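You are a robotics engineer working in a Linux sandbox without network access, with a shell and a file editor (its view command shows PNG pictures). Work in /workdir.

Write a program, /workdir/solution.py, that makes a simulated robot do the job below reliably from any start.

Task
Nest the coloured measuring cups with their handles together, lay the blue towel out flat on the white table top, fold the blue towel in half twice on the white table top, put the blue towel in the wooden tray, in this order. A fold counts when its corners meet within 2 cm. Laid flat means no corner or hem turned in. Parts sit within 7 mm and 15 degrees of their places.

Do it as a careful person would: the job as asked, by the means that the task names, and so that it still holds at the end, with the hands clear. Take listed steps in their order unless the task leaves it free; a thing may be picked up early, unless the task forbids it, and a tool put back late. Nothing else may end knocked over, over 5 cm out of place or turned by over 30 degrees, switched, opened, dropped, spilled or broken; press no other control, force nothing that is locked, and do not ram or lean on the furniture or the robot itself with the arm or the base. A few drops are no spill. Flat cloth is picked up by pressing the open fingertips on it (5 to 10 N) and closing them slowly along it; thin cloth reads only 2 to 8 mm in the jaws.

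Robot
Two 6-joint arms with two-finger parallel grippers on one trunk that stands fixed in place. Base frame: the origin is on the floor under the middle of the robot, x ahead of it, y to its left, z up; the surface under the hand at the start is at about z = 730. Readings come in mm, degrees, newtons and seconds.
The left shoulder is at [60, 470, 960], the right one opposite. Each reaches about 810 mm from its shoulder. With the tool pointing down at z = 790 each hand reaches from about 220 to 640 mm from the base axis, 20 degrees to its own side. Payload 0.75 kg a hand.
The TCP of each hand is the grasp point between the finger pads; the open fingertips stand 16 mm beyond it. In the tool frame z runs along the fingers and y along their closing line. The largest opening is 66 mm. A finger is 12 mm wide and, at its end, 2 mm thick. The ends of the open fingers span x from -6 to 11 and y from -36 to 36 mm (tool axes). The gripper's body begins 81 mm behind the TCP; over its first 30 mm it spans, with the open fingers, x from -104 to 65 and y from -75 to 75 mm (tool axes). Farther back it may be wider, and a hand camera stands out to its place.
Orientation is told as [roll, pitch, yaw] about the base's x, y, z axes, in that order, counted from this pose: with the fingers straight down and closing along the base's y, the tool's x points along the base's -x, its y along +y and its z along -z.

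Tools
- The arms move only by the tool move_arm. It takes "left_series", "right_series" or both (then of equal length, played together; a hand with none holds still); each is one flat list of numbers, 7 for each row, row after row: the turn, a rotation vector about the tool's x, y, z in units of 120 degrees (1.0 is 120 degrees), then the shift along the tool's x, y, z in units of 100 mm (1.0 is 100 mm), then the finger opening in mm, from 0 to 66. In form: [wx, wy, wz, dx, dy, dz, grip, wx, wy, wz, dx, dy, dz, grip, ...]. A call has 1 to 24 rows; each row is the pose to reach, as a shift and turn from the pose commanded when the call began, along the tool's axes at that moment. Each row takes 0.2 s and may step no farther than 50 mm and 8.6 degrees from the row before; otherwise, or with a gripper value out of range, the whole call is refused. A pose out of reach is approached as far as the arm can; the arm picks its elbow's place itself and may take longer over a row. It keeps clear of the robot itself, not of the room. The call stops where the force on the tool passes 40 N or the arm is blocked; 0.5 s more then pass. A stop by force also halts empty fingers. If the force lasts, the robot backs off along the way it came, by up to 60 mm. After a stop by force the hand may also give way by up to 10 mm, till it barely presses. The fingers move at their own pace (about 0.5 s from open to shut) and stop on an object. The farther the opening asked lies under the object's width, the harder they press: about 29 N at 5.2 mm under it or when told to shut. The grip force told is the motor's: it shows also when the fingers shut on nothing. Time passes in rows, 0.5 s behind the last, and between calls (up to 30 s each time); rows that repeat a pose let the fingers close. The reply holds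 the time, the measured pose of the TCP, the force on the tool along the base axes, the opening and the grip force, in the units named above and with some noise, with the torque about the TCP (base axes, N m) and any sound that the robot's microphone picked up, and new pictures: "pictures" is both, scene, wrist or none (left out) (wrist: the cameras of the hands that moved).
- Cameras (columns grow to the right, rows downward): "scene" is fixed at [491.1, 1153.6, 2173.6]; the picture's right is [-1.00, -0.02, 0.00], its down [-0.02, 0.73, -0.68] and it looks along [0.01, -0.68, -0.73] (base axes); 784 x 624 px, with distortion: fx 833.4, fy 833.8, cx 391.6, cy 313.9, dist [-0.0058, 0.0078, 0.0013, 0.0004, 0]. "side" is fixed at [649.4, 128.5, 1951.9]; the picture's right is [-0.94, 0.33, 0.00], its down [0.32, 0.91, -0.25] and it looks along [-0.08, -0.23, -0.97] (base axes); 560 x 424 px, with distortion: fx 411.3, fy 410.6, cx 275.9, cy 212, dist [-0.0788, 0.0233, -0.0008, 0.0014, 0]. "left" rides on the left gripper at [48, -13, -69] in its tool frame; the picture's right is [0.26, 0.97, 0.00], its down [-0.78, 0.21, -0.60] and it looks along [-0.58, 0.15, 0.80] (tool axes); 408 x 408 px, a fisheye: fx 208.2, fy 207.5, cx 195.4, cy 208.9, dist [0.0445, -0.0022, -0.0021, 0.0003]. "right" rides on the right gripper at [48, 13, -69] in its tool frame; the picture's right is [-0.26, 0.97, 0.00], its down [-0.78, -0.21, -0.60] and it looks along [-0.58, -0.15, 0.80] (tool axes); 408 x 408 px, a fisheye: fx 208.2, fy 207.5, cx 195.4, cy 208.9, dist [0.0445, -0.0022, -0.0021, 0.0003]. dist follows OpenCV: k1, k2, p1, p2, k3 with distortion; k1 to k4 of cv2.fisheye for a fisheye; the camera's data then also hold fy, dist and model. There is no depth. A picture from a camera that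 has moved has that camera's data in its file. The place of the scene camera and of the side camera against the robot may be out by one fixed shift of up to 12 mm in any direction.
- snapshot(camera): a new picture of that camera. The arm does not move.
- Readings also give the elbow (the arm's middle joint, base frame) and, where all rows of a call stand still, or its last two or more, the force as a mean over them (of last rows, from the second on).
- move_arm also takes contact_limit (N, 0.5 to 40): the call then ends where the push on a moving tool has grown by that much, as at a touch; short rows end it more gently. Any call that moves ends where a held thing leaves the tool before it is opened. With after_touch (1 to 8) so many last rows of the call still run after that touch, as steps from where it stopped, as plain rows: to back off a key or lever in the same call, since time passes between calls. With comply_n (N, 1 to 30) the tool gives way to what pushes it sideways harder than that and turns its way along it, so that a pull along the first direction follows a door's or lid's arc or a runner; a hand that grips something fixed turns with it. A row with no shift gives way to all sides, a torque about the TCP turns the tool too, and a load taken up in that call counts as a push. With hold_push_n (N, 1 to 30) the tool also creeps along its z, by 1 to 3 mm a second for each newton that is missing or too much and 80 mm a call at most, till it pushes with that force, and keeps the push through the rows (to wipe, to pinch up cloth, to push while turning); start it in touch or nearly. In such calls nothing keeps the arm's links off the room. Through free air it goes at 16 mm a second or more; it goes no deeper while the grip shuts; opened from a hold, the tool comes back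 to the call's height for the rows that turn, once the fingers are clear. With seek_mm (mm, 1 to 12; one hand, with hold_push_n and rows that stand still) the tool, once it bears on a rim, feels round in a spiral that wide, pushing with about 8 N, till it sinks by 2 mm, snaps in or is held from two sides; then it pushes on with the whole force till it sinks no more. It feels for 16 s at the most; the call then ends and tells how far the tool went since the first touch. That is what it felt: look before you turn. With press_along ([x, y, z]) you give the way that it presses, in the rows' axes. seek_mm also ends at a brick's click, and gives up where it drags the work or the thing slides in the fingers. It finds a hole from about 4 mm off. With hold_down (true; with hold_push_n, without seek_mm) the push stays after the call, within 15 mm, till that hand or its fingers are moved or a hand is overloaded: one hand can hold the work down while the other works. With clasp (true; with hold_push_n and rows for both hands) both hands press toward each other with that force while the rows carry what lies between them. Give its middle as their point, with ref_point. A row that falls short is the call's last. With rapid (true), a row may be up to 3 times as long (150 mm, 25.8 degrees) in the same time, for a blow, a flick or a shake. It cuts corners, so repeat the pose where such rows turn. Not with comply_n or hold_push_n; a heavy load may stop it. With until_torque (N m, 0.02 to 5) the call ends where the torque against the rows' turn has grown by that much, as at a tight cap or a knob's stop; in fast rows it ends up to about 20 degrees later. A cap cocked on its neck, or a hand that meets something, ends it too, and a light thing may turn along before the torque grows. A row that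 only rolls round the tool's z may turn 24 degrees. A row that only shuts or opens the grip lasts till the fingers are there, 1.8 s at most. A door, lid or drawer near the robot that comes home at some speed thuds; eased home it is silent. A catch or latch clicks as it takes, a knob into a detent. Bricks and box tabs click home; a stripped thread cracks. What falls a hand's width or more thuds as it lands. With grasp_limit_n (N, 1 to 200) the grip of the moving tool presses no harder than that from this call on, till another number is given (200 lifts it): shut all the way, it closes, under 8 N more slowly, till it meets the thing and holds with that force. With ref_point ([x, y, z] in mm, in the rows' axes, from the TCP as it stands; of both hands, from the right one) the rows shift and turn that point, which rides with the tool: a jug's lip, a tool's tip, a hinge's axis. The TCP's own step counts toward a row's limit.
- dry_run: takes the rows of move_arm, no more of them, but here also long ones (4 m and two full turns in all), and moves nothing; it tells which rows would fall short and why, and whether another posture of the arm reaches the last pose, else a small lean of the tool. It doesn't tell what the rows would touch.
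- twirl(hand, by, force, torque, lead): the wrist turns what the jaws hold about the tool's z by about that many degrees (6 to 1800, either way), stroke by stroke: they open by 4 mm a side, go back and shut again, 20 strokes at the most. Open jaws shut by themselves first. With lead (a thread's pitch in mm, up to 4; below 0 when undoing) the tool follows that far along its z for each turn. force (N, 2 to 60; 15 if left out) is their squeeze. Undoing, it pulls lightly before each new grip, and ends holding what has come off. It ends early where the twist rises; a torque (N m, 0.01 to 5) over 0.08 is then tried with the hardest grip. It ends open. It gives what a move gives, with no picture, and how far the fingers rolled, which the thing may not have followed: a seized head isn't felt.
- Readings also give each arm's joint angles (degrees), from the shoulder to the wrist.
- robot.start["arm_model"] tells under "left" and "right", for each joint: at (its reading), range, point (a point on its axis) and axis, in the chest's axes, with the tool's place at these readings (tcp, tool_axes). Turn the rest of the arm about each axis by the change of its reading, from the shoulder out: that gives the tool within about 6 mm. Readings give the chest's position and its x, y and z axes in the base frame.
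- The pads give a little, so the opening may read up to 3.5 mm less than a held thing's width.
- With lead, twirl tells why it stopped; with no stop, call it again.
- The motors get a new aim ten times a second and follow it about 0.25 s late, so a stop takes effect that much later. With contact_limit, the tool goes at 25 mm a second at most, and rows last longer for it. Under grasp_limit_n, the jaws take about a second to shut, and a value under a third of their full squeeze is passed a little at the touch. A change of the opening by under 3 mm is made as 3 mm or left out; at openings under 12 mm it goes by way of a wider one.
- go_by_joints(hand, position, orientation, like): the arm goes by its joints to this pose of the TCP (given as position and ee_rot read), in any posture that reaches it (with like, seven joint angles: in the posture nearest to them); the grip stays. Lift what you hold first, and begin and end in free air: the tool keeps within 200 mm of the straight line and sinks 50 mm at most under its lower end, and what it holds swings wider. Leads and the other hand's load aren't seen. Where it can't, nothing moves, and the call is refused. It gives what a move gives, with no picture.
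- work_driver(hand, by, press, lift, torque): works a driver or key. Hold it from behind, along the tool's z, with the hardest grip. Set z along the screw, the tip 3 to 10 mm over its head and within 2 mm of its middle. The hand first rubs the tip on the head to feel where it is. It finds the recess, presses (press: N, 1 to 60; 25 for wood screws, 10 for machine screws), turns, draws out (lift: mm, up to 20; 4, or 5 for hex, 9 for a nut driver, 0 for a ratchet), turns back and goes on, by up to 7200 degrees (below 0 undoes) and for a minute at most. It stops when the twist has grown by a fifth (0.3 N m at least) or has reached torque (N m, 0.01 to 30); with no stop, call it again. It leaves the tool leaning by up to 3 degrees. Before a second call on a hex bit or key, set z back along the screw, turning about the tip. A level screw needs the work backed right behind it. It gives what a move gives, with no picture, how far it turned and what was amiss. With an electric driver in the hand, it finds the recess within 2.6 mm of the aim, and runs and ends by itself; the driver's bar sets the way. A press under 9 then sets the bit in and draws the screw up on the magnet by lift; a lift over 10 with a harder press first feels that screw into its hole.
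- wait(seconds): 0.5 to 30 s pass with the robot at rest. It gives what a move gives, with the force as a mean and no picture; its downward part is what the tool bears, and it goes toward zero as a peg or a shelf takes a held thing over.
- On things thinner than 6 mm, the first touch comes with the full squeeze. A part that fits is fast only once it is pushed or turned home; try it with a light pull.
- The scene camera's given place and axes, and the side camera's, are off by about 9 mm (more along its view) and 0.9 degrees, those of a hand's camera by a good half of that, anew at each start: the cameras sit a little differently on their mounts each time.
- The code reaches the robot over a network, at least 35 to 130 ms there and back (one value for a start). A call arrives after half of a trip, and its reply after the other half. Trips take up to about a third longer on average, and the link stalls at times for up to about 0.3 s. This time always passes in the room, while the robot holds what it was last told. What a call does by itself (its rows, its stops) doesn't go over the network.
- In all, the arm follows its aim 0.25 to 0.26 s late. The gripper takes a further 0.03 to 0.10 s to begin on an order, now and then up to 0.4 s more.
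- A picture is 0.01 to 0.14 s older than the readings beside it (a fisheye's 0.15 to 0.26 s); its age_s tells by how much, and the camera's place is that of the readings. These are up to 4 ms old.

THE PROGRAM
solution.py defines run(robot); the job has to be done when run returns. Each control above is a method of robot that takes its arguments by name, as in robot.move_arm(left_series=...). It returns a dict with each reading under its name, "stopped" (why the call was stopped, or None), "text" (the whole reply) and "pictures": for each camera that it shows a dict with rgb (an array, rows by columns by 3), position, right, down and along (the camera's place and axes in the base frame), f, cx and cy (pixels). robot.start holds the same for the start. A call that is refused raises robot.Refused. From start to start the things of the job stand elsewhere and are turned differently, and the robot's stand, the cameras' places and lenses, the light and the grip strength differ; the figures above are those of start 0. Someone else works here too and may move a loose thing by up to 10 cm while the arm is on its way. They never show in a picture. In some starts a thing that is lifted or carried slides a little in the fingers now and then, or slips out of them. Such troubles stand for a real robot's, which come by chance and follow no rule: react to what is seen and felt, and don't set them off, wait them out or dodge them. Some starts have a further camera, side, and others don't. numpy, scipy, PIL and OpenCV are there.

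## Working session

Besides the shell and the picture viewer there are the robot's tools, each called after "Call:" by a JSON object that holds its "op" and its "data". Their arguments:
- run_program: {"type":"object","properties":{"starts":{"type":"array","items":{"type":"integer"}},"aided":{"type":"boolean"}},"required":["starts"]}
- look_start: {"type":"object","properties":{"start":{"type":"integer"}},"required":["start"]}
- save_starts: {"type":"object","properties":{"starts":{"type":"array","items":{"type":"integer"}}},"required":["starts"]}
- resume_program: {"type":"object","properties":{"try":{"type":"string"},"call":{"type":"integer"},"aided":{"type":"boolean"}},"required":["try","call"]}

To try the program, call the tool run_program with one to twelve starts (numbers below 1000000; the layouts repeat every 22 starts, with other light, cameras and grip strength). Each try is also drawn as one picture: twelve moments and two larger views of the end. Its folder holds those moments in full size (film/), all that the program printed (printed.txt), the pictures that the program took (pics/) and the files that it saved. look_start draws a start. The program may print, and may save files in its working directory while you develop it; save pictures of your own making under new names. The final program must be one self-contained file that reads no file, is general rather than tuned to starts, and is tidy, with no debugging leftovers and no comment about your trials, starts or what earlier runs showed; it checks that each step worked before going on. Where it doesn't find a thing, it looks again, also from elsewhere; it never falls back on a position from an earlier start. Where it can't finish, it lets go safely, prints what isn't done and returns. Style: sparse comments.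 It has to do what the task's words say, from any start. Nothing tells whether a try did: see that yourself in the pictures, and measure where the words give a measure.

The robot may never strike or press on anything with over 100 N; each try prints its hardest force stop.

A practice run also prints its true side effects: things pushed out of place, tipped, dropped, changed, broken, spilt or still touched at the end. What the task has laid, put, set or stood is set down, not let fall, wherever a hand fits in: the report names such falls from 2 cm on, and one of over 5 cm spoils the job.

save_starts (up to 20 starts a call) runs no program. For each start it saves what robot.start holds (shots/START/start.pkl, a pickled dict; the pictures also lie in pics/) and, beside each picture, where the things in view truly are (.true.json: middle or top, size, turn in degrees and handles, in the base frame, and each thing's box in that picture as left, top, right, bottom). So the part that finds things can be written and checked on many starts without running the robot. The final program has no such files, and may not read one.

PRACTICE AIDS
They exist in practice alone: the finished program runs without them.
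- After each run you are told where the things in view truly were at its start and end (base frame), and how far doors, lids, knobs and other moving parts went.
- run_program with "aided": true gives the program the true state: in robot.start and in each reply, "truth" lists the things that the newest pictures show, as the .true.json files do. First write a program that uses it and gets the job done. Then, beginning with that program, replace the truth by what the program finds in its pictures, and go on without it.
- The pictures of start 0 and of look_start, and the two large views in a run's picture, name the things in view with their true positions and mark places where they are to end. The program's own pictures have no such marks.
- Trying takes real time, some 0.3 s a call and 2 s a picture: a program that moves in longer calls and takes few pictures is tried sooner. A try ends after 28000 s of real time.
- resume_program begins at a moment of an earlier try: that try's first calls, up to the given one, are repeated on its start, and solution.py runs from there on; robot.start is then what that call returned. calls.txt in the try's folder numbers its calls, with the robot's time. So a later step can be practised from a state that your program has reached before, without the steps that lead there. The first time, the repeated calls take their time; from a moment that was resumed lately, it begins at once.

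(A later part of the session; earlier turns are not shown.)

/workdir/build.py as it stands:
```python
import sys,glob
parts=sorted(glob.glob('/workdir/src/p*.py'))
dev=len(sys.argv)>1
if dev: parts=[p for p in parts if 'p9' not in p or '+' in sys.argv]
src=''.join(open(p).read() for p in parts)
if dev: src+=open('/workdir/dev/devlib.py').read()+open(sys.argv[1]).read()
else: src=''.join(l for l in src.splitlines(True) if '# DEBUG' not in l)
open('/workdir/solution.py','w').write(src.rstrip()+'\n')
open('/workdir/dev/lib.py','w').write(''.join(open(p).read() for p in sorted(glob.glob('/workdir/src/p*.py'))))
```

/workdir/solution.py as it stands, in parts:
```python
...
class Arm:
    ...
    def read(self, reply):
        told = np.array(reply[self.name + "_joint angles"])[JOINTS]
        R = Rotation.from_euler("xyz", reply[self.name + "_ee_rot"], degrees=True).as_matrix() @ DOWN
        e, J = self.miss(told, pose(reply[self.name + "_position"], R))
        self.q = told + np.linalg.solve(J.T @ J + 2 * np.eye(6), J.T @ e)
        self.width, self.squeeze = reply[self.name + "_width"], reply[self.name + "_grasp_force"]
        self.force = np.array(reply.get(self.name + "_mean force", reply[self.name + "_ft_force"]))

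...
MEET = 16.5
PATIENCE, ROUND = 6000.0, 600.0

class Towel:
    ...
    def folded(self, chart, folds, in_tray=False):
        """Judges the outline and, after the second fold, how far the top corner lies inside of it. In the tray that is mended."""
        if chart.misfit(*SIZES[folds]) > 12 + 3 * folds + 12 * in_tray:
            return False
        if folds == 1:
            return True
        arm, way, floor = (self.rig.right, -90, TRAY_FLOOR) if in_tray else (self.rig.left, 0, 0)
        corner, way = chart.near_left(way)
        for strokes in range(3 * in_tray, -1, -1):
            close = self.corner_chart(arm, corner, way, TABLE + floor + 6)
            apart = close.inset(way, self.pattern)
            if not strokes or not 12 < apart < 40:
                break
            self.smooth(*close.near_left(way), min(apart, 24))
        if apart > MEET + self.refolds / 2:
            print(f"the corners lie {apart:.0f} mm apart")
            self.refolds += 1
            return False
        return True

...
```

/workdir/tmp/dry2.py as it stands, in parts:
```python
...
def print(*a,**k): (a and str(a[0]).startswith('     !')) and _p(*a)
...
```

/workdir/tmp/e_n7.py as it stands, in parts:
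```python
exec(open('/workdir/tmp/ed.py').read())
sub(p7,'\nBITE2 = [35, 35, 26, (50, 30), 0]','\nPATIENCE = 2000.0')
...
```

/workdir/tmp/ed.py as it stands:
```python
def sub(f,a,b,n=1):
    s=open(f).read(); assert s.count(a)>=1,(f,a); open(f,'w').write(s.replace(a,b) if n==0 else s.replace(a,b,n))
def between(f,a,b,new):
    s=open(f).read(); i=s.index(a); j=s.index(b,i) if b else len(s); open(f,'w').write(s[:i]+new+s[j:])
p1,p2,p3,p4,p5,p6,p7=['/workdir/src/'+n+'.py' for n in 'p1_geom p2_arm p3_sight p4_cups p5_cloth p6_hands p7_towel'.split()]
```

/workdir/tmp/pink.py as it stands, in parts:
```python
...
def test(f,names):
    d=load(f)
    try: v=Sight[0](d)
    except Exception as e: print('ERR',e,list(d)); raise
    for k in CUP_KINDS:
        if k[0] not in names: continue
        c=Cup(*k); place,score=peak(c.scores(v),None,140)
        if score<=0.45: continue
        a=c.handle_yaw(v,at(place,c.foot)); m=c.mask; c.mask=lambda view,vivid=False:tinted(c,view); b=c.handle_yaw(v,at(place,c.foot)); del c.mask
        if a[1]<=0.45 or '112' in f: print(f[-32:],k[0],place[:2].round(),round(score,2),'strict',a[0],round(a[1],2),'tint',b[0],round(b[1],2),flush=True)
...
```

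Call:
{"op": "resume_program", "data": {"try": "080_start79", "call": 618, "aided": true}}

```text
start 79: the program ran to its end; ended at 988 s after 50 calls; force stops 0; side effects: none; picture: runs/095_start79/film.png
truly, at the start (base frame, mm): plastic measure middle [592.0, 70.0, 753.0], turned -2.0 degrees; plastic measure middle [699.0, -116.0, 753.0], turned 9.0 degrees; plastic measure middle [354.0, 179.0, 753.0], turned 149.0 degrees; plastic measure middle [392.0, -23.0, 752.0], turned 179.0 degrees; plastic measure middle [676.0, 208.0, 752.0], turned -34.0 degrees; plastic measure middle [356.0, -131.0, 752.0], turned -90.0 degrees; plastic measure middle [278.0, 30.0, 751.0], turned -97.0 degrees; blue towel middle [505.0, -273.0, 758.0], its own corners [[544.0, -275.0, 731.0], [477.0, -399.0, 731.0], [553.0, -315.0, 731.0], [487.0, -143.0, 731.0]], 18% lying open; white table top top [595.0, -240.0, 730.0], turned 90.0 degrees; wooden tray top [458.0, -545.0, 736.0], turned -89.0 degrees; wooden tray middle [458.0, -545.0, 745.0], turned -89.0 degrees
truly, at the end (base frame, mm): plastic measure middle [436.0, 179.0, 753.0], turned 1.0 degrees; plastic measure middle [437.0, 176.0, 757.0], turned 2.0 degrees; plastic measure middle [436.0, 174.0, 761.0], turned 1.0 degrees; plastic measure middle [435.0, 176.0, 764.0], turned 2.0 degrees; plastic measure middle [434.0, 175.0, 768.0], turned 1.0 degrees; plastic measure middle [435.0, 176.0, 771.0], turned -2.0 degrees; plastic measure middle [437.0, 178.0, 775.0], turned 1.0 degrees; blue towel middle [457.0, -549.0, 741.0], its own corners [[552.0, -474.0, 743.0], [549.0, -466.0, 740.0], [548.0, -468.0, 739.0], [546.0, -469.0, 737.0]], 25% lying open; white table top top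 [595.0, -240.0, 730.0], turned 90.0 degrees; wooden tray top [458.0, -545.0, 736.0], turned -89.0 degrees; wooden tray middle [458.0, -545.0, 745.0], turned -89.0 degrees
stowed   640  17 [[0, 0, 7], [-2, 1, 9], [-3, 2, 10], [13, 6, 13]] at [ 543. -477.] [65.9, 20.0] top 761.0
apart 13.043198746603082 (array([ 542.5, -482.6,  730. ]), -84.2471195591694)
now      654  17 [[0, 0, 7], [-2, 1, 9], [-3, 2, 10], [13, 6, 13]] at [ 543. -477.] [65.9, 65.9] top 761.0
apart 9.91317616981176 (array([ 543.9, -476.7,  730. ]), -84.5145224243913)
now      668  10 [[0, 0, 7], [-1, 2, 9], [-3, 3, 10], [5, 6, 13]] at [ 543. -475.] [65.9, 65.9] top 759.0
accepted True
clock 6398 6560
```

```bash
cd /workdir && python3 build.py; cat tmp/pink.out | head -70
```

```text
[<class 'lib_now.View'>]
Traceback (most recent call last):
  File "/workdir/tmp/pink.py", line 22, in <module>
    for n in (241,249,256,264,304,319): test(f'/workdir/runs/091_start112/pics/{n}_left.png',['pink'])
                                        ~~~~^^^^^^^^^^^^^^^^^^^^^^^^^^^^^^^^^^^^^^^^^^^^^^^^^^^^^^^^^^
  File "/workdir/tmp/pink.py", line 18, in test
    c=Cup(*k); place,score=peak(c.scores(v),None,140)
                                ~~~~~~~~^^^
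  File "/workdir/tmp/lib_now.py", line 492, in scores
    mask = np.float32(binary_fill_holes(self.mask(view, vivid=True)))
                                        ~~~~~~~~~^^^^^^^^^^^^^^^^^^
  File "/workdir/tmp/lib_now.py", line 485, in mask
    mask = ((view.hue - low) % 360 < high - low) & (view.saturation > least) & ~view.dark
             ^^^^^^^^
AttributeError: 'View' object has no attribute 'hue'
```

```bash
cd /workdir && grep -n "\.hue\b.*=" -B14 -A6 src/p[123]*.py | head -70; grep -n "def look" -A16 src/p2_arm.py
```

```text
src/p3_sight.py-21-
src/p3_sight.py-22-def balance(view):
src/p3_sight.py-23-    """Adds the picture's colours relative to the white table top."""
src/p3_sight.py-24-    height, width = view.rgb.shape[:2]
src/p3_sight.py-25-    uv = np.stack(np.meshgrid(np.arange(4, width, 4), np.arange(4, height, 4)), -1).reshape(-1, 2)
src/p3_sight.py-26-    x, y, _ = view.on_plane(uv, TABLE).T
src/p3_sight.py-27-    colours = view.rgb[uv[:, 1], uv[:, 0]].astype(float)
src/p3_sight.py-28-    bright = colours.max(1)
src/p3_sight.py-29-    pale = (colours.min(1) > 0.55 * bright) & (bright < 250) & (colours[:, 2] < 1.15 * colours[:, 0])
src/p3_sight.py-30-    on_table = pale & (x > 270) & (x < 800) & (y > -400) & (y < 240)
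src/p3_sight.py-31-    pick = on_table if on_table.sum() > 60 else pale
src/p3_sight.py-32-    pick &= bright > 0.6 * np.percentile(bright[pick], 80)
src/p3_sight.py-33-    view.white = np.median(colours[pick], 0).astype(np.float32)
src/p3_sight.py-34-    view.image = cv2.GaussianBlur(view.rgb.astype(np.float32), (0, 0), 0.6) / view.white
src/p3_sight.py:35:    view.hue, view.saturation, view.value = cv2.split(cv2.cvtColor(view.image, cv2.COLOR_RGB2HSV))
src/p3_sight.py-36-    view.dark = (view.value < 0.36) & (view.saturation * view.value < 0.09)
src/p3_sight.py-37-    return view
src/p3_sight.py-38-
src/p3_sight.py-39-
src/p3_sight.py-40-def unblocked(view):
src/p3_sight.py-41-    """From 0 on the fingers, the lens's rim and other dark things to 1 well clear of them."""
258:    def look(self, *arms):
259-        """Pictures from the hands at rest, with their cameras' true poses."""
260-        self.note(self.robot.wait(seconds=0.5))
261-        views = [View(self.robot.snapshot(camera=arm.name)["pictures"][arm.name]) for arm in arms]
262-        for view, arm in zip(views, arms):
263-            view.arm, view.q, view.opening, view.pose = arm, arm.q.copy(), arm.width, arm.camera(arm.q)
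264-        return [balance(view) for view in views]
```

```bash
cd /workdir && sed -i 's/v=Sight\[0\](d)/v=balance(View(d))/' tmp/pink.py && OMP_NUM_THREADS=1 timeout 25 python3 tmp/pink.py 2>&1 | head -60
```

```text
[<class 'lib_now.View'>]
s/091_start112/pics/241_left.png pink [410.  56.] 0.86 strict 206.0 0.2 tint 206.0 0.33
s/091_start112/pics/249_left.png pink [412.  58.] 0.89 strict 206.0 0.35 tint 206.0 0.45
s/091_start112/pics/256_left.png pink [412.  58.] 0.91 strict 206.0 0.25 tint 206.0 0.42
s/091_start112/pics/264_left.png pink [410.  54.] 0.86 strict 0.0 0.0 tint 200.0 0.04
s/091_start112/pics/304_left.png pink [502. 288.] 0.99 strict 108.0 0.04 tint 110.0 0.12
s/091_start112/pics/319_left.png pink [488. 288.] 0.96 strict 106.0 0.04 tint 106.0 0.07
/091_start105/pics/006_right.png pink [570.  60.] 0.69 strict 202.0 0.41 tint 198.0 0.43
/091_start105/pics/020_right.png pink [536.  22.] 0.93 strict 166.0 0.33 tint 196.0 0.45
/091_start107/pics/009_right.png pink [364. -64.] 0.56 strict 320.0 0.18 tint 316.0 0.16
/091_start107/pics/016_right.png pink [356. -74.] 0.98 strict 198.0 0.2 tint 198.0 0.99
/091_start108/pics/020_right.png pink [ 316. -114.] 0.92 strict 30.0 0.32 tint 30.0 0.37
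/091_start109/pics/006_right.png pink [360.   2.] 0.93 strict 234.0 0.41 tint 258.0 0.45
/091_start110/pics/020_right.png pink [480.   6.] 0.76 strict 182.0 0.32 tint 0.0 0.86
/091_start110/pics/024_right.png pink [484.   6.] 0.89 strict 354.0 0.32 tint 356.0 0.33
/091_start111/pics/013_right.png pink [442.  20.] 0.95 strict 198.0 0.22 tint 196.0 0.24
/091_start112/pics/006_right.png pink [460.  88.] 0.9 strict 252.0 0.41 tint 202.0 0.41
/091_start112/pics/009_right.png pink [442.  64.] 0.9 strict 210.0 0.71 tint 208.0 0.88
/091_start112/pics/013_right.png pink [422.  62.] 0.96 strict 204.0 0.56 tint 202.0 0.73
/091_start112/pics/016_right.png pink [434.  66.] 0.75 strict 208.0 0.68 tint 206.0 0.72
/091_start112/pics/020_right.png pink [430.  66.] 0.85 strict 194.0 0.46 tint 202.0 0.43
/091_start112/pics/024_right.png pink [438.  64.] 0.84 strict 206.0 0.76 tint 204.0 0.93
```

```bash
cd /workdir && python3 - <<'E'
exec(open('/workdir/tmp/ed.py').read())
sub(p7,"PATIENCE, ROUND = 6000.0, 600.0","PATIENCE, ROUND = 7500.0, 600.0")
sub(p7,"if apart > MEET + self.refolds / 2:","if apart > MEET + min(self.refolds / 2, 3):")
sub(p7,'''"""Judges the outline and, after the second fold, how far the top corner lies inside of it. In the tray that is mended."""''',
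'''"""Judges the outline and, after the second fold, how far the top corner lies inside of it.

        In the tray, a top layer that has run ahead is first stroked back.
        """''')
E
python3 build.py && python3 -W error -c "
import ast,builtins,symtable
src=open('solution.py').read(); g={}; exec(compile(src,'solution.py','exec'),g); print('run' in g, len(src.splitlines()),'lines')
def walk(t):
    for s in t.get_symbols():
        if s.is_global() and s.is_referenced() and s.get_name() not in g and not hasattr(builtins,s.get_name()): print('undefined',s.get_name(),'in',t.get_name())
    for c in t.get_children(): walk(c)
walk(symtable.symtable(src,'s','exec'))
"; echo '-- leftovers:'; grep -nE "DEBUG|truth|probe\(|pickle|open\(|/workdir|imwrite|\.save\(|[^.]note\(rig" solution.py; echo '-- diff to the build of the last batch:'; diff tmp/sol_091.py solution.py; cp solution.py tmp/sol_final.py
```

```text
True 2307 lines
undefined x in top
undefined y in top
undefined side in top
undefined angle in top
undefined z in top
-- leftovers:
-- diff to the build of the last batch:
1634c1634
< PATIENCE, ROUND = 2000.0, 300.0
---
> PATIENCE, ROUND = 7500.0, 600.0
2203a2204,2214
>     def smooth(self, corner, way, by):
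>         """Strokes the top layer in the tray toward its open corner."""
>         rig, arm, d, opening = self.rig, self.rig.right, heading(way), 50
>         spot = at(corner + 45 * d + 45 * heading(way - 90), TABLE + TRAY_FLOOR + 4)
>         start = {arm: outstretched(arm, fingertips(spot, way + 180))}
>         hover(rig, start, opening)
>         alight(rig, start)
>         for _ in range(2):
>             stroke(rig, {arm: [shifted(arm.wanted(), -k * by / 6 * d) for k in (1, 2, 3)]}, [opening] * 3, 5)
>         rise(rig, [arm])
> 
2211c2222,2225
<         """Judges the outline and, after the second fold, how far the top corner lies inside of it."""
---
>         """Judges the outline and, after the second fold, how far the top corner lies inside of it.
> 
>         In the tray, a top layer that has run ahead is first stroked back.
>         """
2218,2219c2232,2238
<         apart = self.corner_chart(arm, corner, way, TABLE + floor + 6).inset(way, self.pattern)
<         if apart > MEET + self.refolds / 2:
---
>         for strokes in range(3 * in_tray, -1, -1):
>             close = self.corner_chart(arm, corner, way, TABLE + floor + 6)
>             apart = close.inset(way, self.pattern)
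>             if not strokes or not 12 < apart < 40:
>                 break
>             self.smooth(*close.near_left(way), min(apart, 24))
>         if apart > MEET + min(self.refolds / 2, 3):
Exception ignored in: <_io.FileIO name='solution.py' mode='rb' closefd=True>
Traceback (most recent call last):
  File "<string>", line 3, in <module>
ResourceWarning: unclosed file <_io.TextIOWrapper name='solution.py' mode='r' encoding='UTF-8'>
```

```bash
cd /workdir && (cat tmp/q/38.done; echo "park(rig,*rig.arms); T.tell('end',last)") > tmp/q/39.todo && python3 build.py dev/ybase.py
```

```text
(no output)
```

Call:
{"op": "resume_program", "data": {"try": "080_start79", "call": 618, "aided": true}}

```text
start 79: the program ran to its end; ended at 1018 s after 66 calls; force stops 0; side effects: none; picture: runs/096_start79/film.png
truly, at the start (base frame, mm): plastic measure middle [592.0, 70.0, 753.0], turned -2.0 degrees; plastic measure middle [699.0, -116.0, 753.0], turned 9.0 degrees; plastic measure middle [354.0, 179.0, 753.0], turned 149.0 degrees; plastic measure middle [392.0, -23.0, 752.0], turned 179.0 degrees; plastic measure middle [676.0, 208.0, 752.0], turned -34.0 degrees; plastic measure middle [356.0, -131.0, 752.0], turned -90.0 degrees; plastic measure middle [278.0, 30.0, 751.0], turned -97.0 degrees; blue towel middle [505.0, -273.0, 758.0], its own corners [[544.0, -275.0, 731.0], [477.0, -399.0, 731.0], [553.0, -315.0, 731.0], [487.0, -143.0, 731.0]], 18% lying open; white table top top [595.0, -240.0, 730.0], turned 90.0 degrees; wooden tray top [458.0, -545.0, 736.0], turned -89.0 degrees; wooden tray middle [458.0, -545.0, 745.0], turned -89.0 degrees
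truly, at the end (base frame, mm): plastic measure middle [436.0, 179.0, 753.0], turned 1.0 degrees; plastic measure middle [437.0, 176.0, 757.0], turned 2.0 degrees; plastic measure middle [436.0, 174.0, 761.0], turned 1.0 degrees; plastic measure middle [435.0, 176.0, 764.0], turned 2.0 degrees; plastic measure middle [434.0, 175.0, 768.0], turned 1.0 degrees; plastic measure middle [435.0, 176.0, 771.0], turned -2.0 degrees; plastic measure middle [437.0, 178.0, 775.0], turned 1.0 degrees; blue towel middle [459.0, -546.0, 741.0], its own corners [[557.0, -471.0, 743.0], [557.0, -464.0, 740.0], [557.0, -475.0, 738.0], [556.0, -474.0, 737.0]], 26% lying open; white table top top [595.0, -240.0, 730.0], turned 90.0 degrees; wooden tray top [458.0, -545.0, 736.0], turned -89.0 degrees; wooden tray middle [458.0, -545.0, 745.0], turned -89.0 degrees
stowed   640  18 [[0, 0, 7], [2, 1, 9], [0, 3, 10], [16, 4, 13]] at [ 553. -483.] [65.9, 20.0] top 769.0
apart 16.028606068750435 (array([ 552.1, -492.3,  730. ]), -90.4372869216252)
now      654  18 [[0, 0, 7], [2, 1, 9], [0, 3, 10], [16, 4, 13]] at [ 553. -483.] [65.9, 65.9] top 769.0
apart 13.945198997283429 (array([ 552.4, -482.2,  730. ]), -90.01876150526853)
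now      668  14 [[0, 0, 7], [1, 1, 8], [-9, 0, 9], [4, 4, 13]] at [ 553. -481.] [65.9, 65.9] top 766.0
apart 10.539443771539835 (array([ 550.2, -476.2,  730. ]), -88.14187446877158)
now      682  11 [[0, 0, 7], [1, 1, 8], [-10, 1, 10], [-3, 1, 13]] at [ 553. -480.] [65.9, 65.9] top 765.0
accepted True
end      684  11 [[0, 0, 7], [1, 1, 8], [-10, 1, 10], [-3, 1, 13]] at [ 553. -480.] [65.9, 65.9] top 765.0
clock 6669 6850
```

```bash
cd /workdir && python3 build.py && cmp solution.py tmp/sol_final.py && echo final-restored && grep -cE "DEBUG|truth|/workdir" solution.py; tail -22 solution.py
```

```text
final-restored
0


# ---------------------------------------------------------------- the job

def run(robot):
    rig = Rig(robot)
    nesting = Nesting(rig)
    towel = Towel(rig, nesting.cups)
    todo = [("nesting the cups", nesting.finish, nesting.let_go),
            ("spreading, folding and stowing the towel", towel.finish, towel.let_go),
            ("the last check of the cups", nesting.check, nesting.let_go)]
    try:
        while todo:
            todo[0][1]()
            park(rig, *rig.arms)
            todo.pop(0)
        print("Done.")
    except (Trouble, robot.Refused) as trouble:
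        print(f"Not done ({trouble}):", "; ".join(name for name, _, _ in todo))
        with contextlib.suppress(Trouble, robot.Refused):
            todo[0][2]()
            park(rig, *rig.arms)
```

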